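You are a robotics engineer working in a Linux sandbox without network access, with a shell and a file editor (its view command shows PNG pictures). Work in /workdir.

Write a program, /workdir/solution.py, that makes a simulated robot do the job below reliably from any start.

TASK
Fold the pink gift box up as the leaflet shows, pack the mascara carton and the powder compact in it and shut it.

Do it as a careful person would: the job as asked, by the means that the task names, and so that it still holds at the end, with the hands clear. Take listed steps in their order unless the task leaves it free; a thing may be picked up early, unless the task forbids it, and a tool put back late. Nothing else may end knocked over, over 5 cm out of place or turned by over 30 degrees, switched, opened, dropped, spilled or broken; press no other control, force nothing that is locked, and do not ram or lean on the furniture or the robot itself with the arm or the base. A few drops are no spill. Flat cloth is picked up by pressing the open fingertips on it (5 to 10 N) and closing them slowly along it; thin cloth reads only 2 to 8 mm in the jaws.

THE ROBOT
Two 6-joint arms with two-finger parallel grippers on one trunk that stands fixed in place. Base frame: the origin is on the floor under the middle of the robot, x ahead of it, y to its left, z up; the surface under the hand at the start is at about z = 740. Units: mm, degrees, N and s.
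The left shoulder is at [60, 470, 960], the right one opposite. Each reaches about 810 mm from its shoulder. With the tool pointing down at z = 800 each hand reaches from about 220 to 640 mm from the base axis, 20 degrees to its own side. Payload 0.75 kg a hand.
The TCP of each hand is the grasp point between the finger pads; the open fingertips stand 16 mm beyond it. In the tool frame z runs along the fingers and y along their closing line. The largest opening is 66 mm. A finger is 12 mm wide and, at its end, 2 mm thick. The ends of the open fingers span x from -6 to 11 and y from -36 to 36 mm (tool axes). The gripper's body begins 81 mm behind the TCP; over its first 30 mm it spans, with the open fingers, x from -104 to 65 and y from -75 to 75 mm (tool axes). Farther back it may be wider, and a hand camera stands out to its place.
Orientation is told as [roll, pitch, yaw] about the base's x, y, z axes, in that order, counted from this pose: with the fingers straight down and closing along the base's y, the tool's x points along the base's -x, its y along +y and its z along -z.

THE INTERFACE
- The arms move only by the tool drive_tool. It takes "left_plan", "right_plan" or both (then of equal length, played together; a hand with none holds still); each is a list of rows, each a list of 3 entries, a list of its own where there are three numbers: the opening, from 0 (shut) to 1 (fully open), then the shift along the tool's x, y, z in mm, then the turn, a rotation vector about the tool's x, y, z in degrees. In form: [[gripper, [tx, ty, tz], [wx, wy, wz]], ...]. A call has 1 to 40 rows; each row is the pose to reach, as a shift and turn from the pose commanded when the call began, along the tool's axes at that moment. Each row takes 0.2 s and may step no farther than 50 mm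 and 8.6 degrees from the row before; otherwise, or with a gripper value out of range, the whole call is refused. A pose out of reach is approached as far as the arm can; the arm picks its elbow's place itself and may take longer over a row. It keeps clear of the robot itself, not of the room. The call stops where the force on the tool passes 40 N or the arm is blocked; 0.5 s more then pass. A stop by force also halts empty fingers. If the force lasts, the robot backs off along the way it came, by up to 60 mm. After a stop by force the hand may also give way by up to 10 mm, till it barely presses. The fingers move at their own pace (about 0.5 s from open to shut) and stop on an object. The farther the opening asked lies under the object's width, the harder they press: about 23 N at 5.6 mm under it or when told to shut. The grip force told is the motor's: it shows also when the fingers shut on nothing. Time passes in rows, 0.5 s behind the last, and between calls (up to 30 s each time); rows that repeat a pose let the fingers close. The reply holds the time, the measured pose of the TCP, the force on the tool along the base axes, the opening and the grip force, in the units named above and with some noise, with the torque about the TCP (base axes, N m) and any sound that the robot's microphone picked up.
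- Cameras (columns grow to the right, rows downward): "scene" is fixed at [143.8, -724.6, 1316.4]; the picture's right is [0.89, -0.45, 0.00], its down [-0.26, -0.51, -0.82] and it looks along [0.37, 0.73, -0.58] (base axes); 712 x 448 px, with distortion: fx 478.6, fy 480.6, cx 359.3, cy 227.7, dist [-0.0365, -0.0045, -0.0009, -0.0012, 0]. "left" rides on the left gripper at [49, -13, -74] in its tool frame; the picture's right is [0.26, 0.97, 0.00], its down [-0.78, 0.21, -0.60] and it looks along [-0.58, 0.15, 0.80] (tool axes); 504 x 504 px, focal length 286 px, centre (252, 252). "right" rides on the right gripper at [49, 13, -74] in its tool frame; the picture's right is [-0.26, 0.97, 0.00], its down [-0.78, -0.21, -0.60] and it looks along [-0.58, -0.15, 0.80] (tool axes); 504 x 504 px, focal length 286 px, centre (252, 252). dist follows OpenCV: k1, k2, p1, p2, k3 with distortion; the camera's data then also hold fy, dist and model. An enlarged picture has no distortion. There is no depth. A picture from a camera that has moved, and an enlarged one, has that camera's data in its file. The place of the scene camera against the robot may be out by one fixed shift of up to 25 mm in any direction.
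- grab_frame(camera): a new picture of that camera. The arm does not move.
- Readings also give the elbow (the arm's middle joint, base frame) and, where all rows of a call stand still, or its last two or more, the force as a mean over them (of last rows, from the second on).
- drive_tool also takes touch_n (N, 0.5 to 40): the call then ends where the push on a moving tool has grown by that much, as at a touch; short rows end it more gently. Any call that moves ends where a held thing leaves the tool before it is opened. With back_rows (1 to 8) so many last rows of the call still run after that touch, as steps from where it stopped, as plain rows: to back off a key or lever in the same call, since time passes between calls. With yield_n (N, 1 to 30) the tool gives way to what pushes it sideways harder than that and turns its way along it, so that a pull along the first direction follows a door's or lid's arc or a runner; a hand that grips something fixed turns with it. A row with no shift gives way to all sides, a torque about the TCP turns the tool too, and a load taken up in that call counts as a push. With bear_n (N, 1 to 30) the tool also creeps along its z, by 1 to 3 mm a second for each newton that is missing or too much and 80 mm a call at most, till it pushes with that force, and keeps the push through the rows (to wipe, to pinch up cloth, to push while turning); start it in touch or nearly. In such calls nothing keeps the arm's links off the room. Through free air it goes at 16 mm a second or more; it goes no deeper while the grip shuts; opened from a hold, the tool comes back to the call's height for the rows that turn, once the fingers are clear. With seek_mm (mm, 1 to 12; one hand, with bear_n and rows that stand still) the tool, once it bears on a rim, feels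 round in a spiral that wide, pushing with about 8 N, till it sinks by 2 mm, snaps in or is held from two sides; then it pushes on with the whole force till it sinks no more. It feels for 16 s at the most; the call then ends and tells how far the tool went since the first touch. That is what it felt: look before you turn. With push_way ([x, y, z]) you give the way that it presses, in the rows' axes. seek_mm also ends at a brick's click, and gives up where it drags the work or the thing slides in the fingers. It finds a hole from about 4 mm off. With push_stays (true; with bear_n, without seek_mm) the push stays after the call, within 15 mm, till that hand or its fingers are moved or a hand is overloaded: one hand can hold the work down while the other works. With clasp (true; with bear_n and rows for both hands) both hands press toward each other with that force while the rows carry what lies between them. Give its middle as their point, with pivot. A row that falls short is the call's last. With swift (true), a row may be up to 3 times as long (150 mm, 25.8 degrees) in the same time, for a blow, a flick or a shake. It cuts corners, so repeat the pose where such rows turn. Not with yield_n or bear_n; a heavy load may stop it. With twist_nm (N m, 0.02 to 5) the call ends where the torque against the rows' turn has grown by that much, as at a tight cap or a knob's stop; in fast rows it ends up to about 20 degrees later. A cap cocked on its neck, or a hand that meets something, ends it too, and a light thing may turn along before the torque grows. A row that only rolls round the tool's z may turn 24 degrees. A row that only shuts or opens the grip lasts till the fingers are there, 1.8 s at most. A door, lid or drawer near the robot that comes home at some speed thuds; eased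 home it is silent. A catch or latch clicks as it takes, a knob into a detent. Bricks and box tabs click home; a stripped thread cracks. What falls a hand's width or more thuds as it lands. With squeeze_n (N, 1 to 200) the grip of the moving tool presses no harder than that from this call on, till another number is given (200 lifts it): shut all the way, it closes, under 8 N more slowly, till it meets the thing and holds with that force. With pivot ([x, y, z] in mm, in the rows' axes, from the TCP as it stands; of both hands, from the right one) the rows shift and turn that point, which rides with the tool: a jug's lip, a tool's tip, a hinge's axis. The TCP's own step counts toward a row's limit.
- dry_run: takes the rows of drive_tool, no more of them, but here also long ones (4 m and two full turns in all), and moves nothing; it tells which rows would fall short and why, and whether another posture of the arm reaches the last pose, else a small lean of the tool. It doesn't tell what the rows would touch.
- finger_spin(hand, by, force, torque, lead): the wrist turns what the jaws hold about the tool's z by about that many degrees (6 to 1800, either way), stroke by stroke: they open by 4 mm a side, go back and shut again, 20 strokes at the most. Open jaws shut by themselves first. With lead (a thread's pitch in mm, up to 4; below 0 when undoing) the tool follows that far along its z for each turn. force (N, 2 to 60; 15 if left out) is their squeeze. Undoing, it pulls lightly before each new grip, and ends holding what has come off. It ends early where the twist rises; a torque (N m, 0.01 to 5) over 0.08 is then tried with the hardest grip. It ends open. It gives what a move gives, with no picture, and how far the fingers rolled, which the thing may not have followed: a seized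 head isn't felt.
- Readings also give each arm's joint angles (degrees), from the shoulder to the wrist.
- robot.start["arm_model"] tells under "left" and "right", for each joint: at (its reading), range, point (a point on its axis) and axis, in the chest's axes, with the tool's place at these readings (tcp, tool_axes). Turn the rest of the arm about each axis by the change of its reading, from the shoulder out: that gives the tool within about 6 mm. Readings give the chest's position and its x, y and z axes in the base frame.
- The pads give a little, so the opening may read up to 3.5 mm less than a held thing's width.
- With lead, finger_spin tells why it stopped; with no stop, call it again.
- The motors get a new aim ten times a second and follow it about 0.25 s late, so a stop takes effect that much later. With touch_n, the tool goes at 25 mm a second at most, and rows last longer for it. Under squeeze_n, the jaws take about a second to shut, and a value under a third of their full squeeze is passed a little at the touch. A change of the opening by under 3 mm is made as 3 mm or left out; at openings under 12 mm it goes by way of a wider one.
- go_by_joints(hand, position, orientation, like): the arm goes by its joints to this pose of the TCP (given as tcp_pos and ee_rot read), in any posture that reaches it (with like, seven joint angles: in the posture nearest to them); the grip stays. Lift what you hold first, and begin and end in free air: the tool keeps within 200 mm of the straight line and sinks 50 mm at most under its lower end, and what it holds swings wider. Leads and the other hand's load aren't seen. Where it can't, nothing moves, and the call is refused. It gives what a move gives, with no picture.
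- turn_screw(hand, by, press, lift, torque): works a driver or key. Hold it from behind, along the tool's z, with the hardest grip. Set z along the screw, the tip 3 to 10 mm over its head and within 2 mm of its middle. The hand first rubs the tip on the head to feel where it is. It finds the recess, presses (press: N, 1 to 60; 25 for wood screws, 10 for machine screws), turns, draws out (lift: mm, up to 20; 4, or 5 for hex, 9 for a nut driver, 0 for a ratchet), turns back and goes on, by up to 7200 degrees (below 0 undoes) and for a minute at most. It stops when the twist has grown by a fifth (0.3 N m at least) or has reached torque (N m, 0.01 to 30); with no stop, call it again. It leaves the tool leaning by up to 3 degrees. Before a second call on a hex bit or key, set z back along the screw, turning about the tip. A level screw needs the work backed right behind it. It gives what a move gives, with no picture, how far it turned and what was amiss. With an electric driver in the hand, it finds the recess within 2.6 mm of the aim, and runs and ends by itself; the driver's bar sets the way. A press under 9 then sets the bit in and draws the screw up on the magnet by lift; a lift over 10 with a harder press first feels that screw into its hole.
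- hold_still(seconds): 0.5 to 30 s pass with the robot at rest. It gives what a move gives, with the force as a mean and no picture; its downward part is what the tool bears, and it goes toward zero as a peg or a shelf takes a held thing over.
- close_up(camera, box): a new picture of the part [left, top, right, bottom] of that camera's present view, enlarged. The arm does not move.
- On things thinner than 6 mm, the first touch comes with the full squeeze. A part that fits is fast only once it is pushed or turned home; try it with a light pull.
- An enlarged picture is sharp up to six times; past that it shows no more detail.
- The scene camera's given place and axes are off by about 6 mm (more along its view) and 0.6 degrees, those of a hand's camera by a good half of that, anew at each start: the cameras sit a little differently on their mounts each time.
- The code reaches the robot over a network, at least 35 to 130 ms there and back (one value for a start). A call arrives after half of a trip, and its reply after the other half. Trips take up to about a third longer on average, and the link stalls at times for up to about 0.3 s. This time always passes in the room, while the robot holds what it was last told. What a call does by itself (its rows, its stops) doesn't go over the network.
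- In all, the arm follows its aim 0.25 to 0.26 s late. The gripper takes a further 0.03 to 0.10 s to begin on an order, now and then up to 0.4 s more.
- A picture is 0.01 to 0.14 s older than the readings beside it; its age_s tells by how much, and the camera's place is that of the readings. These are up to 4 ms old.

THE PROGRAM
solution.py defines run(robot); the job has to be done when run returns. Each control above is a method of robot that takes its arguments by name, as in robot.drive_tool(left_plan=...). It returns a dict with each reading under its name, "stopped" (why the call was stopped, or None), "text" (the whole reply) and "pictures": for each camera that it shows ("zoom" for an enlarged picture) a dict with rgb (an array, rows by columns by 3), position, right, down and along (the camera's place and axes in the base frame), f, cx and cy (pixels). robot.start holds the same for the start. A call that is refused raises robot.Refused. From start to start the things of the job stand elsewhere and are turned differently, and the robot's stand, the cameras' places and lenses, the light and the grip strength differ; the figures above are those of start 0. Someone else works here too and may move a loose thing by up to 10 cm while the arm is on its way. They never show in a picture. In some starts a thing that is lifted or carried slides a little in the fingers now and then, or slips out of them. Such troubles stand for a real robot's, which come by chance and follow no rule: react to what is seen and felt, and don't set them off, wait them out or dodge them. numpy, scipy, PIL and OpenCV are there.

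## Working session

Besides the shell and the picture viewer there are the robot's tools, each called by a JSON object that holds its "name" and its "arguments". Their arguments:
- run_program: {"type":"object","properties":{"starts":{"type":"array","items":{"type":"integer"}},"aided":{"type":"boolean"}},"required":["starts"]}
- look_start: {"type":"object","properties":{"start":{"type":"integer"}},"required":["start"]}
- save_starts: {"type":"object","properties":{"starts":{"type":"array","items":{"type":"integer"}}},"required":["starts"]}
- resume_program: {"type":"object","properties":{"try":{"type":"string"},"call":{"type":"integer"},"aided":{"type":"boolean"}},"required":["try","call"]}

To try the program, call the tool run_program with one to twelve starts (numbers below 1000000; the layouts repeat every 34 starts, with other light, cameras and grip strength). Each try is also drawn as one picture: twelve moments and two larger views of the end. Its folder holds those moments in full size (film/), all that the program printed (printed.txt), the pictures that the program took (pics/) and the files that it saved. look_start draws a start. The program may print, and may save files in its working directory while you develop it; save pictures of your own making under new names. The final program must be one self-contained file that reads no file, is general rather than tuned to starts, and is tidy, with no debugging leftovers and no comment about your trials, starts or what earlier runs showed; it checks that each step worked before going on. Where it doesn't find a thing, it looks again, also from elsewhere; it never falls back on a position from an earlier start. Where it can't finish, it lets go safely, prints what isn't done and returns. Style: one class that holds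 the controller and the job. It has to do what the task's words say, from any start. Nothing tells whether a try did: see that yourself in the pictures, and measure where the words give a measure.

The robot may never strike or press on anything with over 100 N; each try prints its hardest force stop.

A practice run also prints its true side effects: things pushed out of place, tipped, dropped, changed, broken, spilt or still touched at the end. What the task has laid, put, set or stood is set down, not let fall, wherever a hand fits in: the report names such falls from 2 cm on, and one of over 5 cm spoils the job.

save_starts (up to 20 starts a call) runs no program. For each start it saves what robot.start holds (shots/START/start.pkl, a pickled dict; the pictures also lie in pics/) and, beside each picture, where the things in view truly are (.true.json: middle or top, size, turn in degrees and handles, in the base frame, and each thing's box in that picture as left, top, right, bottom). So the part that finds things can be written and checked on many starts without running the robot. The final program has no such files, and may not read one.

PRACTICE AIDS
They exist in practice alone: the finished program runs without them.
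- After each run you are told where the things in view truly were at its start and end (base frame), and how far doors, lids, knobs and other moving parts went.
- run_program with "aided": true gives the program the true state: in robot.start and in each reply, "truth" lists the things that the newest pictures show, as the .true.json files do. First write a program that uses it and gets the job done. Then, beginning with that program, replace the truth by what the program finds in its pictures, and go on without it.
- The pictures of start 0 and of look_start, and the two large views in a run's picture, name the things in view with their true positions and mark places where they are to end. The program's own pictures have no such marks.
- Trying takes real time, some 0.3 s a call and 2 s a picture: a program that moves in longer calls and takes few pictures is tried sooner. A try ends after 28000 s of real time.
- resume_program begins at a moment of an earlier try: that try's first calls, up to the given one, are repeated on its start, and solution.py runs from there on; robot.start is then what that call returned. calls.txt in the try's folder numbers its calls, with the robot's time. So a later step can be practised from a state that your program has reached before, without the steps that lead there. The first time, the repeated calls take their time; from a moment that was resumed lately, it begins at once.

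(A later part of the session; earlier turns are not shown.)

```bash
cd /workdir && cat src/10_geom.py src/20_ctrl.py
```

```text
def unit(v):
    return np.asarray(v, float) / np.linalg.norm(v)


def turn(axis, degrees):
    return Rotation.from_rotvec(unit(axis) * np.radians(degrees)).as_matrix()


def pose(position=(0, 0, 0), rotation=np.eye(3)):
    matrix = np.eye(4)
    matrix[:3, :3], matrix[:3, 3] = rotation, position
    return matrix


def inverse(matrix):
    return pose(-matrix[:3, :3].T @ matrix[:3, 3], matrix[:3, :3].T)


def carry(matrix, points):
    return np.asarray(points, float) @ matrix[:3, :3].T + matrix[:3, 3]


def rotation_vector(matrix):
    return Rotation.from_matrix(matrix[:3, :3]).as_rotvec(degrees=True)


def nudge(shift_and_turn):
    return pose(shift_and_turn[:3], Rotation.from_rotvec(shift_and_turn[3:6], degrees=True).as_matrix())


def about(point, axis, degrees):
    rotation = turn(axis, degrees)
    return pose(np.asarray(point, float) - rotation @ point, rotation)


def placed(point, rotation, part=TIP):
    """The tool pose that has this rotation and puts the given part of the tool on the point."""
    return pose(np.asarray(point, float) - rotation @ part, rotation)


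def blend(first, last, share, part=TIP):
    rotation = first[:3, :3] @ Rotation.from_rotvec(share * rotation_vector(inverse(first) @ last),
                                                    degrees=True).as_matrix()
    return placed((1 - share) * carry(first, part) + share * carry(last, part), rotation, part)


def on_table(x, y, yaw):
    return pose((x, y, TABLE), turn(Z, yaw))


def heading(matrix):
    return np.degrees(np.arctan2(matrix[1, 0], matrix[0, 0]))


def wrapped(degrees):
    return (degrees + 180) % 360 - 180


def softened(errors, scale):
    """Errors shrunk beyond the scale, so that a least-squares fit isn't led by stray ones."""
    return errors / (1 + (errors / scale) ** 2) ** 0.3


def make_chain(model, chest):
    axes = np.array([unit(model["axis"][j]) for j in JOINTS])
    cross = np.array([np.cross(np.eye(3), axis) for axis in axes])
    tool = pose(np.add(model["tcp"], chest), Rotation.from_matrix(np.transpose(model["tool_axes"])).as_matrix())
    return SimpleNamespace(at=np.array(model["at"])[JOINTS], range=np.array(model["range"])[JOINTS], axes=axes,
                           points=np.array(model["point"])[JOINTS] + chest, cross=cross, tool=tool)


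def forward(chain, joints):
    """The tool's pose, and a point on each joint's axis with that axis."""
    angles = np.radians(joints - chain.at)[:, None, None]
    turns = np.eye(3) + np.sin(angles) * chain.cross + (1 - np.cos(angles)) * (chain.cross @ chain.cross)
    rotation, shift, points, axes = np.eye(3), np.zeros(3), np.empty((6, 3)), np.empty((6, 3))
    for j in range(6):
        points[j], axes[j] = rotation @ chain.points[j] + shift, rotation @ chain.axes[j]
        rotation = rotation @ turns[j]
        shift = points[j] - rotation @ chain.points[j]
    return pose(shift, rotation) @ chain.tool, points, axes


def solve(chain, target, joints):
    """Joint angles near the given ones that reach the target, and by how much they miss it."""
    for _ in range(40):
        tool, points, axes = forward(chain, joints)
        error = np.r_[target[:3, 3] - tool[:3, 3], 3 * rotation_vector(target[:3, :3] @ tool[:3, :3].T)]
        if np.linalg.norm(error) < 0.02:
            break
        jacobian = np.vstack([np.radians(np.cross(axes, tool[:3, 3] - points).T), 3 * axes.T])
        step = np.linalg.solve(jacobian.T @ jacobian + 0.01 * np.eye(6), jacobian.T @ error)
        joints = np.clip(joints + step / max(1, np.abs(step).max() / 20), *chain.range.T)
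    return joints, np.linalg.norm(error)


def camera_pose(picture):
    axes = np.transpose([picture["right"], picture["down"], picture["along"]])
    return pose(picture["position"], Rotation.from_matrix(axes).as_matrix())


def project(picture, camera, points):
    """Pixel places of room points; those behind the camera come out far outside the picture."""
    local = carry(inverse(camera), points)
    depth = np.maximum(local[..., 2], 1.0)
    x, y = local[..., 0] / depth, local[..., 1] / depth
    if "dist" in picture:
        k1, k2, p1, p2, k3 = picture["dist"]
        r = np.minimum(x * x + y * y, 1.5)
        scale = 1 + r * (k1 + r * (k2 + r * k3))
        x, y = x * scale + 2 * p1 * x * y + p2 * (r + 2 * x * x), y * scale + p1 * (r + 2 * y * y) + 2 * p2 * x * y
    return np.stack([picture["f"] * x + picture["cx"] - 0.5,
                     picture.get("fy", picture["f"]) * y + picture["cy"] - 0.5], -1)


def sample(image, pixels):
    pixels = np.clip(pixels, -9, 9999).astype(np.float32)
    return cv2.remap(image, pixels[..., 0], pixels[..., 1], cv2.INTER_LINEAR,
                     borderMode=cv2.BORDER_CONSTANT, borderValue=(np.nan,) * 4)



def folded(name, angles):
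    """Takes points of a panel from the flat blank to their places in the box frame."""
    parent, crease, outward, _ = PANELS[name]
    if parent is None:
        return np.eye(4)
    return folded(parent, angles) @ about((*crease, BOARD / 2), np.cross((*outward, 0), Z), angles[name])


def finger_points(opening):
    """Points along the long edges of both fingers, in the tool's axes."""
    back = np.arange(0, 80, 2.0)
    thickness = np.interp(back, (0, 30, 50, 76), (1.5, 13, 21, 27))
    return np.concatenate([np.column_stack([x, side * (opening / 2 + y), TIP[2] - back]) for side in (1, -1)
                           for x in (-1.8 - 0.3 * back, 8.5 + 0.23 * back) for y in (0.07 * back, thickness)])


def tints(picture):
    """How pink (against green) and how warm (red against blue) each pixel is, whatever its brightness."""
    logs = np.log(cv2.GaussianBlur(picture["rgb"].astype(np.float32), (0, 0), 0.7) + 8)
    return logs[..., 0] + logs[..., 2] - 2 * logs[..., 1], logs[..., 0] - logs[..., 2]


def ramp(values, none, full):
    return np.clip((values - none) / (full - none), 0, 1)


def from_above(picture, image, height=0.0):
    """An image laid out on the map of the table."""
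    return np.nan_to_num(sample(image.astype(np.float32), project(picture, picture["pose"], MAP + height * Z)))


def cells(points):
    """The row and the column of the map for each point."""
    index = np.round((np.asarray(points)[..., :2] - MAP[0, 0, :2]) / CELL).astype(int)
    return tuple(np.moveaxis(np.clip(index, 0, np.subtract(MAP.shape[:2], 1)), -1, 0))


def covered(frame, polygon):
    """The cells of the map under a polygon that is given in the frame."""
    return inside(polygon, carry(inverse(frame), MAP))


def distance_to(mask):
    return cv2.distanceTransform((~mask).astype(np.uint8), cv2.DIST_L2, 5) * CELL


def best_match(evidence, shape, yaws):
    """Where on the map, and at which yaw, a shape (a function of points in its own frame) meets most evidence."""
    span = np.arange(-300, 301, CELL)
    around = np.stack([*np.meshgrid(span, span, indexing="ij"), np.zeros((len(span),) * 2)], -1)
    found = []
    for yaw in yaws:
        template = shape(around @ turn(Z, yaw)).astype(np.float32)
        score = cv2.filter2D(evidence.astype(np.float32), -1, template, borderType=cv2.BORDER_CONSTANT)
        found.append((score.max() / template[template > 0].sum(), *MAP.reshape(-1, 3)[score.argmax(), :2], yaw))
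    score, *place = max(found)
    return on_table(*place), score


def inside(polygon, points):
    """Whether each point lies in a polygon that is at most 800 mm across."""
    mask = cv2.fillPoly(np.zeros((800, 800), np.uint8), [np.round(np.add(polygon, 400)).astype(np.int32)], 1)
    index = np.clip(np.round(points[..., :2] + 400).astype(int), 0, 799)
    return mask[index[..., 1], index[..., 0]] > 0


def rectangle(left, right, front, back):
    return np.array([(left, front), (right, front), (right, back), (left, back)], float)


def prism(polygon, height):
    return np.array([(*corner, z) for z in (0, height) for corner in polygon])


def border(polygon, spacing=8.0):
    """Points all along a polygon's sides."""
    return np.array([(*point, 0) for a, b in zip(polygon, np.roll(polygon, -1, 0))
                     for point in np.linspace(a, b, int(np.linalg.norm(b - a) / spacing) + 1, endpoint=False)])


def box_solids(box, angles):
    return [carry(box @ folded(name, angles), prism(PANELS[name][3], BOARD)) for name in PANELS]


def silhouette(picture, solids):
    """The pixels that convex solids cover; what comes too near the camera is cut off."""
    mask = np.zeros(picture["rgb"].shape[:2], np.uint8)
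    for corners in solids:
        depth = (corners - picture["pose"][:3, 3]) @ picture["pose"][:3, 2] - 8
        if depth.min() < 0:
            cuts = [a + (b - a) * p / (p - q) for a, p in zip(corners, depth) if p > 0
                    for b, q in zip(corners, depth) if q <= 0]
            corners = np.array([*corners[depth > 0], *cuts])
        if len(corners):
            pixels = np.round(16 * project(picture, picture["pose"], corners)).astype(np.int32)
            cv2.fillConvexPoly(mask, cv2.convexHull(pixels), 1, shift=4)
    return mask


def overlap(picture, evidence, solids):
    mask = silhouette(picture, solids)
    return cv2.mean(evidence, mask)[0] * cv2.countNonZero(mask)


def climb(score, start, steps, scales=(4, 2, 1, 0.5)):
    """Raises a score by trying steps along each coordinate in turn, first long ones and then short ones."""
    x, best = np.array(start, float), score(np.array(start, float))
    for scale in scales:
        before = None
        while best != before:
            before = best
            for step in scale * np.vstack([np.diag(steps), -np.diag(steps)]):
                while (value := score(x + step)) > best:
                    x, best = x + step, value
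    return x


def slid(frame, change, middle=(0, 0, 0)):
    """A frame shifted in its own plane, and turned about a point of it."""
    return frame @ pose((*change[:2], 0)) @ about(middle, Z, change[2])

class GiftBoxJob:
    """The controller of both arms and the job that they do."""

    class Stuck(Exception):
        """The job can't be finished."""

    class Halted(Exception):
        """A move didn't go as planned; the step that it belongs to can be tried again."""

    def __init__(self, robot):
        self.robot = robot
        self.reply = robot.start
        self.box, self.angles = None, dict.fromkeys(PANELS, 0.0)
        self.scene_error, self.warmth = np.eye(4), dict.fromkeys(CAMERAS, 0.35)
        self.table = self.obstacles = self.clearance = None
        self.things, self.carrying, self.clicks = {}, False, 0
        self.arms = {}
        for hand in HANDS:
            chain = make_chain(robot.start["arm_model"][hand], robot.start["chest position"])
            mount = inverse(self.read_pose(hand)) @ camera_pose(robot.start["pictures"][hand])
            self.arms[hand] = SimpleNamespace(
                chain=chain, mount=mount, offsets=np.zeros(6), shift=np.zeros(3), command=self.read_pose(hand),
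                aim=None, adrift=True, watching=False, joints=chain.at, sliding=np.zeros(6), trim=np.zeros(6), strain=np.zeros(6), opening=OPEN, push=np.zeros(3))

    # ---------------------------------------------------------------- where the hands are

    def read_pose(self, hand):
        rotation = Rotation.from_euler("xyz", self.reply[f"{hand}_ee_rot"], degrees=True).as_matrix()
        return pose(self.reply[f"{hand}_tcp_pos"], rotation @ DOWN)

    def read_joints(self, hand):
        rough = np.array(self.reply[f"{hand}_joint angles"])[JOINTS]
        return solve(self.arms[hand].chain, self.read_pose(hand), rough)[0]

    def tool_at(self, hand, joints):
        arm = self.arms[hand]
        return pose(arm.shift) @ forward(arm.chain, joints + arm.offsets)[0]

    def tool(self, hand):
        """The tool's pose in the room, from the readings and the arm's calibration."""
        return self.tool_at(hand, self.read_joints(hand))

    def joints_for(self, hand, target, near):
        arm = self.arms[hand]
        joints, miss = solve(arm.chain, pose(-arm.shift) @ target, near + arm.offsets)
        return joints - arm.offsets, miss

    # ---------------------------------------------------------------- moving

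    def anchor(self, hand):
        """Gives the arm an absolute command in free air, so that later relative rows can be reckoned from it."""
        arm = self.arms[hand]
        arm.joints = self.read_joints(hand)
        arm.command = forward(arm.chain, arm.joints + self.lead(arm, arm.joints))[0]
        angles = Rotation.from_matrix(arm.command[:3, :3] @ DOWN).as_euler("xyz", degrees=True)
        self.reply = self.robot.go_by_joints(hand=hand, position=arm.command[:3, 3].tolist(),
                                             orientation=angles.tolist())
        arm.aim, arm.adrift = self.tool_at(hand, arm.joints), False

    @staticmethod
    def lead(arm, joints):
        """How far each joint's command has to lie ahead of the joint, for its sag and its friction."""
        points = forward(arm.chain, joints)[1]
        reach = np.linalg.norm((points[4] - points[1])[:2]) / 100
        sag = np.array([0, 0.3 - 0.38 * reach, -0.3, 0, 0, 0])
        friction = np.array([0.2, 0.3 + 0.18 * reach, 0.45, 0.2, 0.26, 0.22])
        return sag + friction * arm.sliding + arm.trim

    def row(self, hand, start, target, opening, push):
        """One row for drive_tool that brings the tool to the target, relative to the command `start`."""
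        arm = self.arms[hand]
        joints, miss = self.joints_for(hand, target, arm.joints)
        if miss > 3:
            raise self.Halted(f"the {hand} hand can't reach {np.round(target[:3, 3])}")
        tool, points, axes = forward(arm.chain, joints)
        strain = np.cross(axes, carry(tool, TIP) - points) @ push / 1000 / STIFFNESS
        step = joints + strain - arm.joints - arm.strain
        arm.sliding = arm.sliding + (np.sign(step) - arm.sliding) * np.minimum(1, np.abs(step) / 0.08)
        arm.joints, arm.strain, arm.aim, arm.opening, arm.push = joints, strain, target, opening, push
        command = forward(arm.chain, joints + strain + self.lead(arm, joints))[0]
        change = inverse(arm.command) @ command
        excess = max(np.linalg.norm(change[:3, 3]) / 49, np.linalg.norm(rotation_vector(change)) / 8.4)
        arm.command = blend(arm.command, command, 1 / excess, np.zeros(3)) if excess > 1 else command
        relative = inverse(start) @ arm.command
        return [float(np.clip(opening / OPEN, 0, 1)), relative[:3, 3].tolist(), rotation_vector(relative).tolist()]

    def play(self, paths, **options):
        """Plays lists of (pose, opening, push), one for each hand, together; a short list waits at its end."""
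        first, length = 0, max(len(path) for path in paths.values())
        while first < length:
            plans, last = {}, min(first + 40, length)
            for hand, path in paths.items():
                start = self.arms[hand].command
                plans[f"{hand}_plan"] = [self.row(hand, start, *path[min(k, len(path) - 1)]) for k in range(first, last)]
            self.reply = self.robot.drive_tool(**plans, **options)
            self.clicks += str(self.reply.get("heard")).count("click")
            stopped = self.reply["stopped"]
            if stopped:
                resting = {hand: [(arm.aim, arm.opening, arm.push)] for hand, arm in self.arms.items()
                           if hand not in paths and arm.push.any()}
                for hand in HANDS:
                    self.adopt(hand)
                if self.carrying or "left the tool" not in stopped:
                    raise self.Halted(stopped)
                last, paths = first + int(re.search(r"row (\d+)", stopped)[1]) - 1, {**paths, **resting}
            first = last

    def adopt(self, hand):
        """After a stop the robot holds each arm where it is, and counts further rows from there."""
        arm = self.arms[hand]
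        arm.joints, arm.aim, arm.adrift = self.read_joints(hand), self.tool(hand), True
        arm.strain, arm.push, arm.sliding = np.zeros(6), np.zeros(3), np.zeros(6)
        arm.command = forward(arm.chain, arm.joints + self.lead(arm, arm.joints))[0]

    def path(self, hand, poses, step=25.0, opening=None, push=(0, 0, 0)):
        """Rows through the poses, with the fingertips on straight lines, in steps of at most `step` mm."""
        arm = self.arms[hand]
        opening = arm.opening if opening is None else opening
        rows, last = [], arm.aim
        for target in poses:
            distance = np.linalg.norm(carry(target, TIP) - carry(last, TIP))
            angle = np.linalg.norm(rotation_vector(inverse(last) @ target))
            count = max(1, int(np.ceil(max(distance / step, angle / min(6.0, step)) - 0.01)))
            rows += [(blend(last, target, k / count), opening, push) for k in range(1, count + 1)]
            last = target
        return rows

    def reaches(self, hand, target):
        """The joint angles for a pose that the arm reaches with some room to spare, else None."""
        arm = self.arms[hand]
        for near in (arm.joints, arm.joints * (1, 1, 1, 0, 1, 0)):
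            joints, miss = self.joints_for(hand, target, near)
            _, points, _ = forward(arm.chain, joints + arm.offsets)
            room = np.minimum(joints - arm.chain.range[:, 0], arm.chain.range[:, 1] - joints).min()
            if miss < 0.5 and room > 4 and np.linalg.norm(points[4] - points[1]) < 592 and abs(joints[4]) > 10:
                return joints
        return None

    def swing(self, hand, target, opening=None):
        """Rows that take the tool to the target through free air, joint by joint."""
        arm = self.arms[hand]
        joints = self.reaches(hand, target)
        if joints is None:
            raise self.Halted(f"the {hand} hand can't reach {np.round(target[:3, 3])}")
        poses = [self.tool_at(hand, arm.joints + share * (joints - arm.joints)) for share in np.linspace(0.25, 1, 4)]
        return self.path(hand, poses, 35.0, opening)

    def move(self, hand, *poses, step=25.0, opening=None, push=(0, 0, 0), **options):
        self.play({hand: self.path(hand, poses, step, opening, push)}, **options)

    def grip(self, hand, opening, **options):
        arm = self.arms[hand]
        self.play({hand: [(arm.aim, opening, arm.push)] * 3}, **options)

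    def wait(self, seconds):
        self.reply = self.robot.hold_still(seconds=seconds)
        self.clicks += str(self.reply.get("heard")).count("click")

    def width(self, hand):
        return self.reply[f"{hand}_width"]

    def error(self, hand, part=TIP):
        """How far a part of the tool is from where it is meant to be."""
        return carry(self.tool(hand), part) - carry(self.arms[hand].aim, part)
```

```bash
cd /workdir && cat src/30_calib.py src/35_survey.py
```

```text
    # ---------------------------------------------------------------- seeing

    def shoot(self, camera):
        picture = dict(self.robot.grab_frame(camera=camera)["pictures"][camera], camera=camera)
        if camera in HANDS:
            picture["joints"], picture["opening"] = self.read_joints(camera), self.width(camera)
        return self.posed(picture)

    def posed(self, picture):
        """Adds the camera's pose in the room to a picture, as far as that is known by now."""
        camera = picture["camera"]
        if camera in HANDS:
            picture["pose"] = self.tool_at(camera, picture["joints"]) @ self.arms[camera].mount
        else:
            picture["pose"] = self.scene_error @ camera_pose(picture)
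        return picture

    def unhidden(self, picture):
        """1 for each pixel that the camera's own fingers don't hide."""
        if picture["camera"] not in HANDS:
            return np.ones(picture["rgb"].shape[:2], np.float32)
        tool = picture["pose"] @ inverse(self.arms[picture["camera"]].mount)
        fingers = silhouette(picture, np.split(carry(tool, finger_points(picture["opening"])), 2))
        return 1 - cv2.dilate(fingers, np.ones((13, 13))).astype(np.float32)

    def card_against_table(self, picture):
        """1 where a pixel shows pink card, -1 where it shows the table's wood, and 0 for all else."""
        pink, warm = tints(picture)
        card = self.warmth[picture["camera"]]
        wood = ramp(warm, card, card + 0.15) * ramp(pink, 0.17, 0.07)
        return (ramp(pink, 0.12, 0.22) * ramp(warm, card - 0.25, card - 0.15) - wood) * self.unhidden(picture)

    def thing_against_ground(self, picture, name):
        """1 where a pixel shows the carton's teal or the compact's gold, -1 where it shows wood or card."""
        pink, warm = tints(picture)
        card, green = self.warmth[picture["camera"]], ramp(pink, -0.15, -0.3)
        hue = ramp(warm, card - 0.05, card + 0.1) if THINGS[name].round else ramp(warm, card - 0.2, card - 0.35)
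        return green * hue * self.unhidden(picture) - (1 - green) * np.abs(self.card_against_table(picture))

    @staticmethod
    def edge_offsets(image, pixels, normals, radius, width=0.75):
        """Where, along each normal, the image falls most steeply: offsets in pixels and the height of the fall."""
        gap = int(round(8 * width))
        steps = np.arange(-radius - width, radius + width + 0.01, 0.25)
        profile = sample(image, pixels[:, None] + normals[:, None] * steps[None, :, None])
        fall = profile[:, :-gap] - profile[:, gap:]
        steps = (steps[:-gap] + steps[gap:]) / 2
        whole = np.isfinite(fall).all(1) if radius < 5 else np.isfinite(fall).any(1)
        fall = np.nan_to_num(fall)
        best = (fall * np.exp(-0.5 * (steps / (1.5 * radius)) ** 2)).argmax(1)
        height = fall[np.arange(len(best)), best]
        weights = np.clip(fall - 0.6 * height[:, None], 0, None) * (np.abs(steps - steps[best][:, None]) < 2) + 1e-9
        inside = (best > 0) & (best < len(steps) - 1)
        return (weights * steps).sum(1) / weights.sum(1), height * (whole & inside)

    @staticmethod
    def picture_normals(picture, camera, points, tangents, outward):
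        pixels = project(picture, camera, points)
        along = project(picture, camera, points + tangents) - pixels
        normals = along[:, ::-1] * (1, -1) / (np.linalg.norm(along, axis=1, keepdims=True) + 1e-9)
        return pixels, normals * np.sign(((project(picture, camera, points + outward) - pixels) * normals).sum(1))[:, None]

    def fit_mount(self, hand, pictures):
        """Finds how the hand's camera sits on its mount from the edges of the open fingers."""
        arm = self.arms[hand]
        image = -np.max([p["rgb"][..., 0] for p in pictures], axis=0).astype(np.float32)
        image = -np.log(30 - cv2.GaussianBlur(image, (0, 0), 0.7))
        points, tangents, outward = [], [], []
        for mirror in ((1, 1, 1), (1, -1, 1)):
            for (a, b), away in zip(FINGER_EDGES * mirror, (X, Z, -X)):
                points += [a + share * (b - a) for share in np.linspace(0.15, 0.85, 14)]
                tangents += [unit(b - a)] * 14
                outward += [away] * 14
        points, tangents, outward = np.array(points), np.array(tangents), np.array(outward)
        change = np.zeros(6)
        for radius in (24, 12, 6, 3):
            pixels, normals = self.picture_normals(pictures[0], arm.mount @ nudge(change), points, tangents, outward)
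            offsets, height = self.edge_offsets(image if radius > 3 else -np.exp(-image), pixels, normals, radius, 1.0)
            found, good = pixels + normals * offsets[:, None], height > 0.15

            def misfit(x):
                error = ((project(pictures[0], arm.mount @ nudge(x), points) - found) * normals).sum(1)
                return np.r_[softened(error[good], radius / 6), x[:3] / 8, x[3:] * 3]
            change = least_squares(misfit, change).x
        error = np.median(np.abs(misfit(change)))
        arm.mount = arm.mount @ nudge(change)
        return error

    @staticmethod
    def outline_points(spacing=3.0):
        """Points along the flat blank's cut edges, with their tangents and outward directions."""
        points, tangents = [], []
        for polygon in (OUTLINE, SLOT, SLOT[::-1] * (-1, 1)):
            for a, b in zip(polygon, np.roll(polygon, -1, 0)):
                count = int(np.linalg.norm(b - a) / spacing)
                points += [(*(a + (b - a) * (k + 0.5) / count), BOARD) for k in range(count)]
                tangents += [(*unit(b - a), 0)] * count
        return np.array(points), np.array(tangents), np.cross(tangents, Z)

    @staticmethod
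    def colour_maps(picture):
        """How pink and how blue each pixel is; the robot's own dark parts are blanked out."""
        smooth = cv2.GaussianBlur(picture["rgb"].astype(np.float32), (0, 0), 0.7)
        logs = np.log(smooth + 8)
        pink, blue = logs[..., 0] + logs[..., 2] - 2 * logs[..., 1], smooth[..., 2].copy()
        dark = (smooth[..., 0] < 0.42 * np.percentile(smooth[..., 0], 85)).astype(np.uint8)
        dark = cv2.dilate(cv2.morphologyEx(dark, cv2.MORPH_OPEN, np.ones((11, 11))), np.ones((7, 7))) > 0
        pink[dark], blue[dark] = np.nan, np.nan
        return pink, blue

    def match_blank(self, picture, box, radii=(35, 25, 15, 9, 6, 4, 3, 2.5)):
        """Moves the camera's pose till the flat blank's outline lies on the picture; returns the edges found."""
        points, tangents, outward = self.outline_points()
        pink, blue = self.colour_maps(picture)
        camera = inverse(box) @ picture["pose"]
        for radius in radii:
            pixels, normals = self.picture_normals(picture, camera, points, tangents, outward)
            offsets, height = (self.edge_offsets(pink, pixels, normals, radius, 1.0) if radius > 5 else
                               self.edge_offsets(blue, pixels, normals, radius))
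            good = height > (0.15 if radius > 5 else 14)
            if good.sum() < 60:
                return None
            edges = SimpleNamespace(points=points[good], normals=normals[good], picture=picture,
                                    found=(pixels + normals * offsets[:, None])[good])
            fit = least_squares(lambda x: np.r_[self.edge_misfit(edges, camera @ nudge(x)), x * np.repeat((0.1, 0.4), 3)], np.zeros(6),
                                loss="cauchy", f_scale=radius / 6)
            camera = camera @ nudge(fit.x)
        edges.camera, change = camera, inverse(box @ camera) @ picture["pose"]
        near = np.linalg.norm(change[:3, 3]) < 70 and np.linalg.norm(rotation_vector(change)) < 12
        return edges if near and (np.abs(self.edge_misfit(edges, camera)) < 0.8).mean() > 0.7 else None

    @staticmethod
    def edge_misfit(edges, camera):
        return ((project(edges.picture, camera, edges.points) - edges.found) * edges.normals).sum(1)

    def fit_arms(self, views):
        """Fits the arms' joint offsets and base shifts, and the blank's place, to the hands' views of the blank.

        Returns by how many pixels the worst view is still out."""
        guess, mounts = self.box, {hand: self.arms[hand].mount for hand in HANDS}
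        spread = np.r_[50, 50, 10, np.tile([1, 0.5, 0.5, 3, 3, 3, 1.5, 1, 1.5, 0.3, 0.3, 0.3, 0.3, 0.3, 0.3], 2)]

        def misfit(x, scale):
            for k, hand in enumerate(HANDS):
                arm, part = self.arms[hand], x[3 + 15 * k:18 + 15 * k]
                arm.offsets, arm.shift = part[:6], part[6:9]
                arm.mount = pose(TIP) @ nudge(part[9:]) @ pose(-TIP) @ mounts[hand]
            self.box = guess @ nudge(np.r_[x[:2], 0, 0, 0, x[2]])
            errors = [self.edge_misfit(edges, inverse(self.box) @ self.tool_at(hand, edges.picture["joints"])
                                       @ self.arms[hand].mount) for hand, edges in views]
            return np.r_[0.5 * softened(np.concatenate(errors), scale), x / spread]
        x = np.r_[0, 0, 0, np.concatenate([np.r_[self.arms[h].offsets, self.arms[h].shift, [0] * 6] for h in HANDS])]
        for scale in (10.0, 0.8):
            x = least_squares(misfit, x, x_scale=spread, max_nfev=12, args=(scale,)).x
        misfit(x, 10.0)
        return max(np.median(np.abs(self.edge_misfit(edges, inverse(self.box) @ self.posed(edges.picture)["pose"])))
                   for _, edges in views)


    # ---------------------------------------------------------------- getting to know the table

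    def viewpoint(self, hand, target, yaw=0, lean=(25, 0), distance=330):
        """A pose in reach whose camera sees the target above the fingertips; the tool leans toward its shoulder."""
        mount = self.arms[hand].mount
        sight = unit(mount[:3, :3] @ (0, -0.35, 1))
        for extra in range(0, 45, 5):
            rotation = turn(X, -SIDE[hand] * (lean[0] + extra)) @ turn(Y, lean[1] - extra / 2) @ turn(Z, yaw) @ DOWN
            view = placed(target, rotation, mount[:3, 3] + distance * sight)
            if self.reaches(hand, view) is not None:
                return view
        return None

    def rest(self, hand):
        return placed((300, SIDE[hand] * 280, 1000), DOWN)

    def tour(self, hand):
        """Pictures of the blank from several sides."""
        pictures, side = [], SIDE[hand]
        middle = np.clip(carry(self.box, (0, 30, 0)), (380, -230, TABLE), (480, 50, TABLE))
        for place, yaw, lean, distance in (((0, 60), 0, (10, 0), 330), ((0, 50), -70, (15, 10), 270),
                                           ((20, 0), -30, (35, -15), 250), ((-30, 20), 20, (0, 15), 250),
                                           ((0, 0), 75, (25, 0), 270)):
            view = self.viewpoint(hand, middle + (place[0], side * place[1], 0), side * yaw, lean, distance)
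            if view is not None:
                self.play({hand: self.swing(hand, view)})
                pictures.append(self.shoot(hand))
        self.play({hand: self.swing(hand, self.rest(hand))})
        return pictures + [self.shoot(hand)]

    def find_blank(self, pictures):
        evidence = sum(from_above(picture, self.card_against_table(picture)) for picture in pictures)
        self.box, _ = best_match(np.clip(evidence, -1, 1), lambda points: inside(OUTLINE, points), range(0, 360, 4))

    def calibrate(self, pictures):
        """Fits both arms to their views of the flat blank; tells whether all views agree."""
        for hand in HANDS:
            own = [picture for picture in pictures if picture["camera"] == hand]
            self.fit_mount(hand, own)
            pink, warm = np.concatenate([tints(picture) for picture in own], axis=1)
            self.warmth[hand] = float(np.median(warm[pink > 0.25])) if (pink > 0.25).any() else self.warmth[hand]
        for _ in range(2):
            matches = [(picture["camera"], self.match_blank(self.posed(picture), self.box)) for picture in pictures]
            views = [(hand, edges) for hand, edges in matches if edges]
            if min(sum(seen_by == hand for seen_by, _ in views) for hand in HANDS) < 3:
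                return False
            misfit = self.fit_arms(views)
        print("calibrated", len(views), misfit)
        for hand, arm in self.arms.items():
            arm.aim = self.tool_at(hand, arm.joints)
        return misfit < 3

    def survey(self):
        """Finds the flat blank and fits the arms to it; returns the pictures taken of it."""
        for hand in HANDS:
            self.withdraw(hand)
        pictures = [self.shoot(camera) for camera in CAMERAS]
        for _ in range(3):
            self.find_blank(pictures)
            pictures = self.tour("left") + self.tour("right")
            if self.calibrate(pictures):
                return [self.posed(picture) for picture in pictures]
            pictures.append(self.shoot("scene"))
        raise self.Stuck("the flat box wasn't found")

    def map_table(self, pictures):
        """Maps the table's top, and what stands on it or beside it apart from the box and the two things."""
        seen = sum(from_above(picture, self.unhidden(picture)) for picture in pictures)
        wood = sum(from_above(picture, self.card_against_table(picture) < -0.5) for picture in pictures)
        blank = distance_to(covered(self.box, OUTLINE)) < 7
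        free = cv2.morphologyEx(((wood > 0.5 + 0.15 * seen) | blank).astype(np.uint8), cv2.MORPH_OPEN, np.ones((3, 3)))
        labels = cv2.connectedComponents(free, connectivity=4)[1]
        free = labels == labels[cells(self.box[:3, 3])]
        near, left = np.percentile(MAP[free & ~blank], (0.3, 99.7), axis=0)[(0, 1), (0, 1)]
        self.table = (MAP[..., 0] > near) & (MAP[..., 1] < left)
        for name in THINGS:
            self.find_thing(name, pictures)
            free |= (distance_to(covered(self.things[name], THINGS[name].outline)) < 22) & self.table
        taken = (~free & (seen > 0.9) & (MAP[..., 0] > near + 12)).astype(np.uint8)
        self.obstacles = cv2.morphologyEx(taken, cv2.MORPH_OPEN, np.ones((4, 4))) > 0
        self.clearance = distance_to(self.obstacles) - distance_to(~self.obstacles)

    # ---------------------------------------------------------------- following the box and the things

    def see(self, pictures, panels=()):
        """Fits the box's place, and the angles of the named panels, to the pictures."""
        views = [(picture, self.card_against_table(picture)) for picture in pictures]

        def score(x):
            solids = box_solids(slid(self.box, x, MIDDLE), {**self.angles, **dict(zip(panels, x[3:]))})
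            return sum(overlap(picture, evidence, solids) for picture, evidence in views)
        x = np.r_[0, 0, 0, [self.angles[name] for name in panels]]
        x = climb(score, x, np.r_[1, 1, 0.4, [2] * len(panels)])
        self.box = slid(self.box, x, MIDDLE)
        self.angles.update(zip(panels, x[3:]))

    def look(self, hand, *panels):
        """Takes the hand up to where it sees the box well, and looks at it."""
        along = np.mean([np.mean(PANELS[name][3], axis=0)[1] for name in panels or ("floor",)])
        target = carry(self.box, (0, 0.6 * along - SIDE[hand] * 30, 0))
        view = self.viewpoint(hand, target)
        self.go(hand, self.rest(hand) if view is None else view, OPEN)
        self.arms[hand].watching = True
        self.see([self.shoot(hand)], panels)

    def spot_thing(self, name, picture):
        """The thing's frame as one picture shows it, and how well it matches."""
        thing, evidence = THINGS[name], self.thing_against_ground(picture, name)
        above = from_above(picture, evidence, THING_HEIGHT) * (distance_to(self.table & (MAP[..., 1] > -250)) < 20)
        if thing.round:
            frame, score = best_match(above, lambda points: np.abs(np.linalg.norm(points, axis=-1) - 24) < 4.5, [0])
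        else:
            frame, score = best_match(above, lambda points: inside(thing.outline, points), range(0, 180, 10))
        solid = prism(thing.outline, THING_HEIGHT) + BOARD * Z * self.in_box(frame)
        change = climb(lambda x: overlap(picture, evidence, [carry(slid(frame, x), solid)]), np.zeros(3),
                       (1, 1, 0 if thing.round else 1.5))
        return slid(frame, change), score

    def in_box(self, frame):
        return bool((np.abs(carry(inverse(self.box), frame[:3, 3])[:2]) < (75, 60)).all())

    def find_thing(self, name, pictures=()):
        """Looks for the thing in the pictures; then where it was, where the scene camera sees it, and all around."""
        def views():
            yield from sorted(pictures, key=lambda picture: picture["camera"] != "left")
            places = [self.things[name][:2, 3]] if name in self.things else []
            for place in (*places, None, self.box[:2, 3], (350, 200), (520, 200), (520, 0), (350, 0), (450, -150)):
                place = self.spot_thing(name, self.shoot("scene"))[0][:2, 3] if place is None else place
                view = self.viewpoint("left", np.array([max(place[0], 330), place[1], TABLE]), 0, (10, 0), 280)
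                if view is not None:
                    self.go("left", view, OPEN)
                    self.arms["left"].watching = True
                    yield self.shoot("left")
        for picture in views():
            frame, score = self.spot_thing(name, picture)
            if score > 0.55:
                self.things[name] = frame
                return
        raise self.Stuck(f"the {name} wasn't found")
```

```bash
cd /workdir && cat src/38_poses.py src/39_move.py
```

```text
    # ---------------------------------------------------------------- poses at the box

    def put(self, point, stance, finger=0.0, frame=None):
        """The tool pose with the fingertips on a point of the box frame.

        The stance is the heading of the hand's camera side, the lean toward that side, and the lean to the left
        of it. `finger` picks a place to the left of the middle between the fingertips."""
        frame = self.box if frame is None else frame
        local = frame[:3, :3] @ turn(Z, stance[0]) @ turn(Y, stance[1]) @ turn(X, -stance[2])
        rotation = np.column_stack([local[:, 0], -local[:, 1], -local[:, 2]])
        return placed(carry(frame, point) - finger * local[:, 1], rotation)

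    def against(self, name, angles, spot, stance, opening, finger=0.0, gap=0.0):
        """The tool pose that touches a panel's outer face near a spot, when the panels have these angles."""
        fold = folded(name, {**self.angles, **angles})
        target = self.put(carry(fold, (*spot, 0)), stance, finger)
        points = carry(inverse(self.box @ fold) @ target, finger_points(opening))
        shape = np.array(PANELS[name][3])
        over = ((points[:, :2] > shape.min(0)) & (points[:, :2] < shape.max(0))).all(1)
        if finger:
            over &= np.linalg.norm(points - (*spot, 0), axis=1) < opening
        return pose(-(points[over, 2].max() + gap) * (self.box @ fold)[:3, 2]) @ target

    def way(self, *direction):
        return self.box[:3, :3] @ direction

    def go(self, hand, target, opening, clearance=75.0):
        """Rises clear of the box, goes over the target and comes down to it."""
        arm = self.arms[hand]
        arm.watching = False
        for other in HANDS:
            if self.arms[other].watching:
                self.withdraw(other)

        def rise(place):
            lowest = carry(place, finger_points(max(opening, arm.opening)))[:, 2].min()
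            return max(0.0, TABLE + clearance - lowest) * Z
        if rise(arm.aim).any():
            self.move(hand, pose(rise(arm.aim)) @ arm.aim, step=15)
        if arm.adrift:
            self.anchor(hand)
        self.play({hand: self.swing(hand, pose(rise(target)) @ target, opening)})
        if rise(target).any():
            self.move(hand, target, step=15)

    def withdraw(self, hand):
        self.go(hand, self.rest(hand), OPEN, 110)

    def hold(self, hand, spot, stance, opening, force, frame=None):
        """Presses a spot of the blank down on the table, unless the hand does so already."""
        arm = self.arms[hand]
        target = self.put((*spot, BOARD + 5 * abs(np.sin(np.radians(stance[1])))), stance, frame=frame)
        if not arm.push.any() or np.linalg.norm((arm.aim - target)[:3, 3]) > 8:
            self.go(hand, pose(8 * Z) @ target, opening)
            self.play({hand: self.path(hand, [target], 3) + [(target, opening, -share * force * Z) for share in (0.5, 1)]})

    def leave(self, hand):
        self.move(hand, pose(10 * Z) @ self.arms[hand].aim, step=4)

    def insist(self, what, done, action, tries=4):
        """Repeats an action till it is seen to have worked."""
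        for attempt in range(tries):
            if done():
                return
            try:
                action(attempt)
            except self.Halted as reason:
                print(f"{what}: {reason}")
                self.let_go()
                self.look("right")
        if not done():
            raise self.Stuck(what)

    def let_go(self):
        """Takes the load off both hands, frees them from the box and draws them back."""
        for hand, arm in self.arms.items():
            for opening in (max(arm.opening, 30.0) if self.width(hand) > 2 else arm.opening, None):
                try:
                    self.withdraw(hand) if opening is None else self.grip(hand, opening, squeeze_n=200)
                except self.Halted:
                    pass
        self.carrying = False

    # ---------------------------------------------------------------- laying the work out

    def clear_place(self, place, reach):
        """The place, or one nearer to the robot, that leaves so much room on the far side of the box."""
        zone, inland = border(rectangle(-reach, 0, -140, 240)), distance_to(~self.table) > 15
        for back in range(0, 60, 3):
            box = on_table(place[0] - back, place[1], 180)
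            if not ((self.clearance < 4) & inland)[cells(carry(box, zone))].any():
                break
        return box

    def lies_at(self, goal, slack=1.0):
        change = inverse(goal) @ self.box
        return (np.abs([*change[:2, 3], heading(change)]) < slack * np.array([4.5, 8, 2.5])).all()

    def route(self, goal):
        """Close poses from the blank's place to the goal; where something is in the way, it backs off first."""
        edge = np.concatenate([carry(folded(name, self.angles), border(np.array(PANELS[name][3]))) for name in PANELS])

        def between(first, last):
            distance = np.linalg.norm(carry(last, MIDDLE) - carry(first, MIDDLE))
            count = int(max(distance / 6, abs(heading(inverse(first) @ last)) / 1.5)) + 1
            return [blend(first, last, k / count, MIDDLE) for k in range(1, count + 1)]

        def room(poses):
            return min(self.clearance[cells(carry(box, edge))].min() for box in poses)
        wanted, options = min(12, room([self.box, goal]) - 2), []
        for back in sorted(((x, y) for x in range(0, -200, -10) for y in range(0, 90, 15)), key=np.linalg.norm):
            stops = [self.box, pose((*back, 0)) @ self.box, pose((*back, 0)) @ goal, goal]
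            poses = [self.box] + [box for first, last in zip(stops, stops[1:]) for box in between(first, last)]
            options.append((room(poses[::2]), poses))
            if options[-1][0] >= wanted:
                break
        return max(options, key=lambda option: option[0])[1]

    def can_press(self, hand, points):
        """Whether the hand, leaning toward its own side, can press on the blank at each of the points."""
        wrists = points + (0, SIDE[hand] * 105, 0)
        reach = np.linalg.norm((wrists - self.arms[hand].chain.points[0])[..., :2], axis=-1)
        room = (self.clearance[cells(points)] > 55) & ((self.clearance[cells(wrists)] > 25) | (hand == "left"))
        return room & (reach < 570) & (points[..., 0] > PLATFORM_EDGE + 115) & self.table[cells(points - 20 * X)]

    def plan_drag(self, goal):
        """Spots for the hands to press on, and the part of the way to the goal that they can take the blank."""
        spots = np.array([(u, v, 0) for u in (0, -55, 55) for v in (-155, -95, -40, 30, 95, 160, 215)]
                         + [(u, v, 0) for u in (-108, 108) for v in (-95, -30, 30, 95)], float)
        poses = [box for box in self.route(goal) if abs(heading(inverse(self.box) @ box)) < 46]
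        tracks = np.array([carry(box, spots) for box in poses])
        left, right = (self.can_press(hand, tracks) for hand in HANDS)
        apart = tracks[:, :, None, 1] - tracks[:, None, :, 1] > 125
        runs = np.cumprod(left[:, :, None] & right[:, None, :] & apart, axis=0).sum(0)
        oddness = (np.abs(np.linalg.norm(spots[:, None] - spots, axis=2) - 200)
                   + np.add.outer(*[2 * np.abs(spots[:, 0]) + np.abs(spots[:, 1] - 53) / 4] * 2))
        first, second = np.unravel_index(np.argmax(runs - oddness / 200), runs.shape)
        if runs[first, second] >= min(len(poses), 8):
            return {"left": spots[first], "right": spots[second]}, poses[:runs[first, second]]
        poses = self.route(pose(carry(goal, MIDDLE) - carry(self.box, MIDDLE)) @ self.box)
        tracks = np.array([carry(box, spots) for box in poses])
        runs = np.array([np.cumprod(self.can_press(hand, tracks), axis=0).sum(0) for hand in HANDS])
        hand, spot = np.unravel_index(np.argmax(runs - np.linalg.norm(spots - MIDDLE, axis=1) / 60), runs.shape)
        if runs[hand, spot] < 2:
            raise self.Stuck("the flat box can't be slid to where both hands reach it")
        return {HANDS[hand]: spots[spot]}, poses[:runs[hand, spot]]

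    def drag(self, goal):
        """Presses on the blank and slides it toward the goal; it takes both hands to turn it."""
        spots, poses = self.plan_drag(goal)
        paths = {}
        for hand in HANDS:
            if hand not in spots:
                self.withdraw(hand)
        for hand, spot in sorted(spots.items(), reverse=True):
            track = np.array([carry(box, spot) for box in poses])
            self.hold(hand, track[0, :2], (-90 * SIDE[hand], -26, 0), 0.0, 13, on_table(0, 0, 0))
            start = self.arms[hand].aim
            paths[hand] = [(pose(point - track[0]) @ start, 0.0, -13 * Z + 5 * step / max(1, np.linalg.norm(step)))
                           for point, step in zip(track[1:], np.diff(track, axis=0))]
            paths[hand] += paths[hand][-1:]
        self.play(paths)
        self.play({hand: self.path(hand, [pose(10 * Z) @ self.arms[hand].aim], 4) for hand in paths})
        self.box = poses[-1]
        self.withdraw("left")
        self.look("right")

    def bring(self, goal):
        self.insist("the box isn't in its place", lambda: self.lies_at(goal), lambda attempt: self.drag(goal), 12)

    def take_front(self):
        """Takes the tray by its double front wall; tells whether that is pressed flat, as it is with its tabs in."""
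        self.go("left", self.put((0, -63.2, 26), (0, 0, 0)), 34.0)
        self.grip("left", 0.0)
        return 5 < self.width("left") < 11

    def slide(self, goal):
        """Slides the tray to the goal by its front wall."""
        def once(attempt):
            self.take_front()
            self.move("left", pose(Z) @ goal @ inverse(self.box) @ self.arms["left"].aim, step=8)
            self.box = goal
            self.grip("left", 34.0)
            self.withdraw("left")
            self.look("right")
        self.insist("the tray isn't in its place", lambda: self.lies_at(goal), once)

    # ---------------------------------------------------------------- handling the two things

    def grasps(self, name, frame, headings, leans):
        """The stances that can take the thing where it lies in the frame, those with most room around them first."""
        thing, found = THINGS[name], []
        others = [covered(place, THINGS[other].outline) for other, place in self.things.items() if other != name]
        gaps = distance_to(np.any(others, axis=0))
        for stance in ((facing, lean, 0) for facing in headings for lean in leans):
            tool = self.put((0, 0, 3), stance, frame=frame)
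            joints = self.reaches("left", tool)
            if joints is None or self.reaches("left", pose(105 * Z) @ tool) is None:
                continue
            body = carry(tool, BODY)
            room = self.clearance[cells(body - 0.3 * np.outer(body[:, 2] - TABLE, X))].min()
            fingers = carry(tool, [TIP + (0, side * (thing.width / 2 + 10), 0) for side in (1, -1)])
            cost = (max(0, 30 - room) + 4 * max(0, PLATFORM_EDGE + 60 - body[:, 0].min()) + 0.6 * abs(stance[1])
                    + 5 * max(0, 16 - gaps[cells(fingers)].min()) + 0.05 * abs(joints[5]))
            found.append((cost, stance))
        return [stance for _, stance in sorted(found)]

    def transfer(self, name, goal, level, headings, attempt):
        """Takes a thing with the left hand and sets it down on the goal, which is so high above the table."""
        thing, hand = THINGS[name], "left"
        self.find_thing(name)
        frame = self.things[name]
        choices = [(stance, back[0]) for stance in self.grasps(name, frame, range(0, 360, 30 if thing.round else 180), (0, -12, 12, -22, 22))
                   if (back := self.grasps(name, goal, headings, stance[1:2]))]
        if not choices:
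            raise self.Stuck(f"the {name} is out of reach")
        stance, last = choices[attempt // 2 % len(choices)]
        opening = min(OPEN, thing.width + (10 if self.in_box(frame) else 24))
        self.go(hand, self.put((0, 0, 70), stance, frame=frame), OPEN, 90)
        seen, score = self.spot_thing(name, self.shoot(hand))
        change = inverse(frame) @ seen
        twist = 0 if thing.round else wrapped(2 * heading(change)) / 2
        print("near", name, score, change[:2, 3], twist, stance, last)
        if score < 0.4 or np.linalg.norm(change[:2, 3]) > 15 or abs(twist) > 15:
            return
        frame = self.things[name] = slid(frame, (*change[:2, 3], twist))
        low = 3.5 + 0.1 * abs(stance[1])
        self.move(hand, *[self.put((0, 0, z + BOARD * self.in_box(frame)), stance, frame=frame) for z in (55, low)], step=10, opening=opening)
        if np.linalg.norm(self.error(hand)) > 7:
            raise self.Halted("the hand didn't get down to it")
        self.grip(hand, 0.0, squeeze_n=8)
        self.grip(hand, 0.0)
        if self.width(hand) < 12:
            raise self.Halted("the fingers shut on nothing")
        self.carrying, source = True, self.arms[hand].aim
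        try:
            self.set_down(self.put((0, 0, level + low - 0.5), last, frame=goal))
            self.things[name] = goal
        except self.Halted as reason:
            print(f"the {name} wasn't set down: {reason}")
            self.grip(hand, 0.0)
            if self.width(hand) > 12:
                self.set_down(source)
        self.carrying = False
        self.grip(hand, OPEN, squeeze_n=200)
        self.find_thing(name)

    def set_down(self, target):
        self.go("left", pose(9 * Z) @ target, 0.0, 90)
        self.move("left", target, step=2)
        self.carrying = False
        self.grip("left", min(OPEN, self.width("left") + 10))
        self.move("left", pose(75 * Z) @ target, step=12)

    def clear_the_way(self, goal):
        """Sets a thing aside if it lies where the box will be slid or folded."""
        needed = covered(on_table(*FRONT_AT, 180), rectangle(-110, 110, -220, 300))
        for box in self.route(goal)[::3] + [on_table(*SIDES_AT, 180)]:
            needed |= covered(box, OUTLINE)
        gaps = distance_to(needed)
        for name, thing in THINGS.items():
            def aside(attempt):
                others = [covered(self.things[other], THINGS[other].outline) for other in THINGS if other != name]
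                reach = np.linalg.norm((MAP - self.arms["left"].chain.points[0])[..., :2], axis=-1)
                free = ((gaps > 14) & (distance_to(np.any(others, axis=0)) > 22) & (self.clearance > 10)
                        & (distance_to(~self.table) > 10) & (MAP[..., 0] > PLATFORM_EDGE + 100))
                wish = np.linalg.norm(MAP - self.things[name][:3, 3], axis=-1) + 3 * np.maximum(reach, 540)
                place, _ = best_match(free - wish / 50000, lambda points: inside(1.1 * thing.outline, points),
                                      [0] if thing.round else range(0, 180, 15))
                self.transfer(name, place, 0.0, range(0, 360, 30 if thing.round else 180), attempt)
            self.insist(f"the {name} is in the way", lambda: gaps[covered(self.things[name], thing.outline)].min() > 7, aside, 6)

    def pack(self, name):
        thing = THINGS[name]

        def packed():
            corners = carry(inverse(self.box) @ self.things[name], border(thing.outline))
            return (np.abs(corners[:, :2] - (0, 2)) < (70, 53)).all()

        def once(attempt):
            goal = self.box @ pose((*thing.spot, 0))
            self.transfer(name, goal, BOARD, (thing.heading, thing.heading + 180), attempt)
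        self.insist(f"the {name} isn't packed", packed, once, 6)
```

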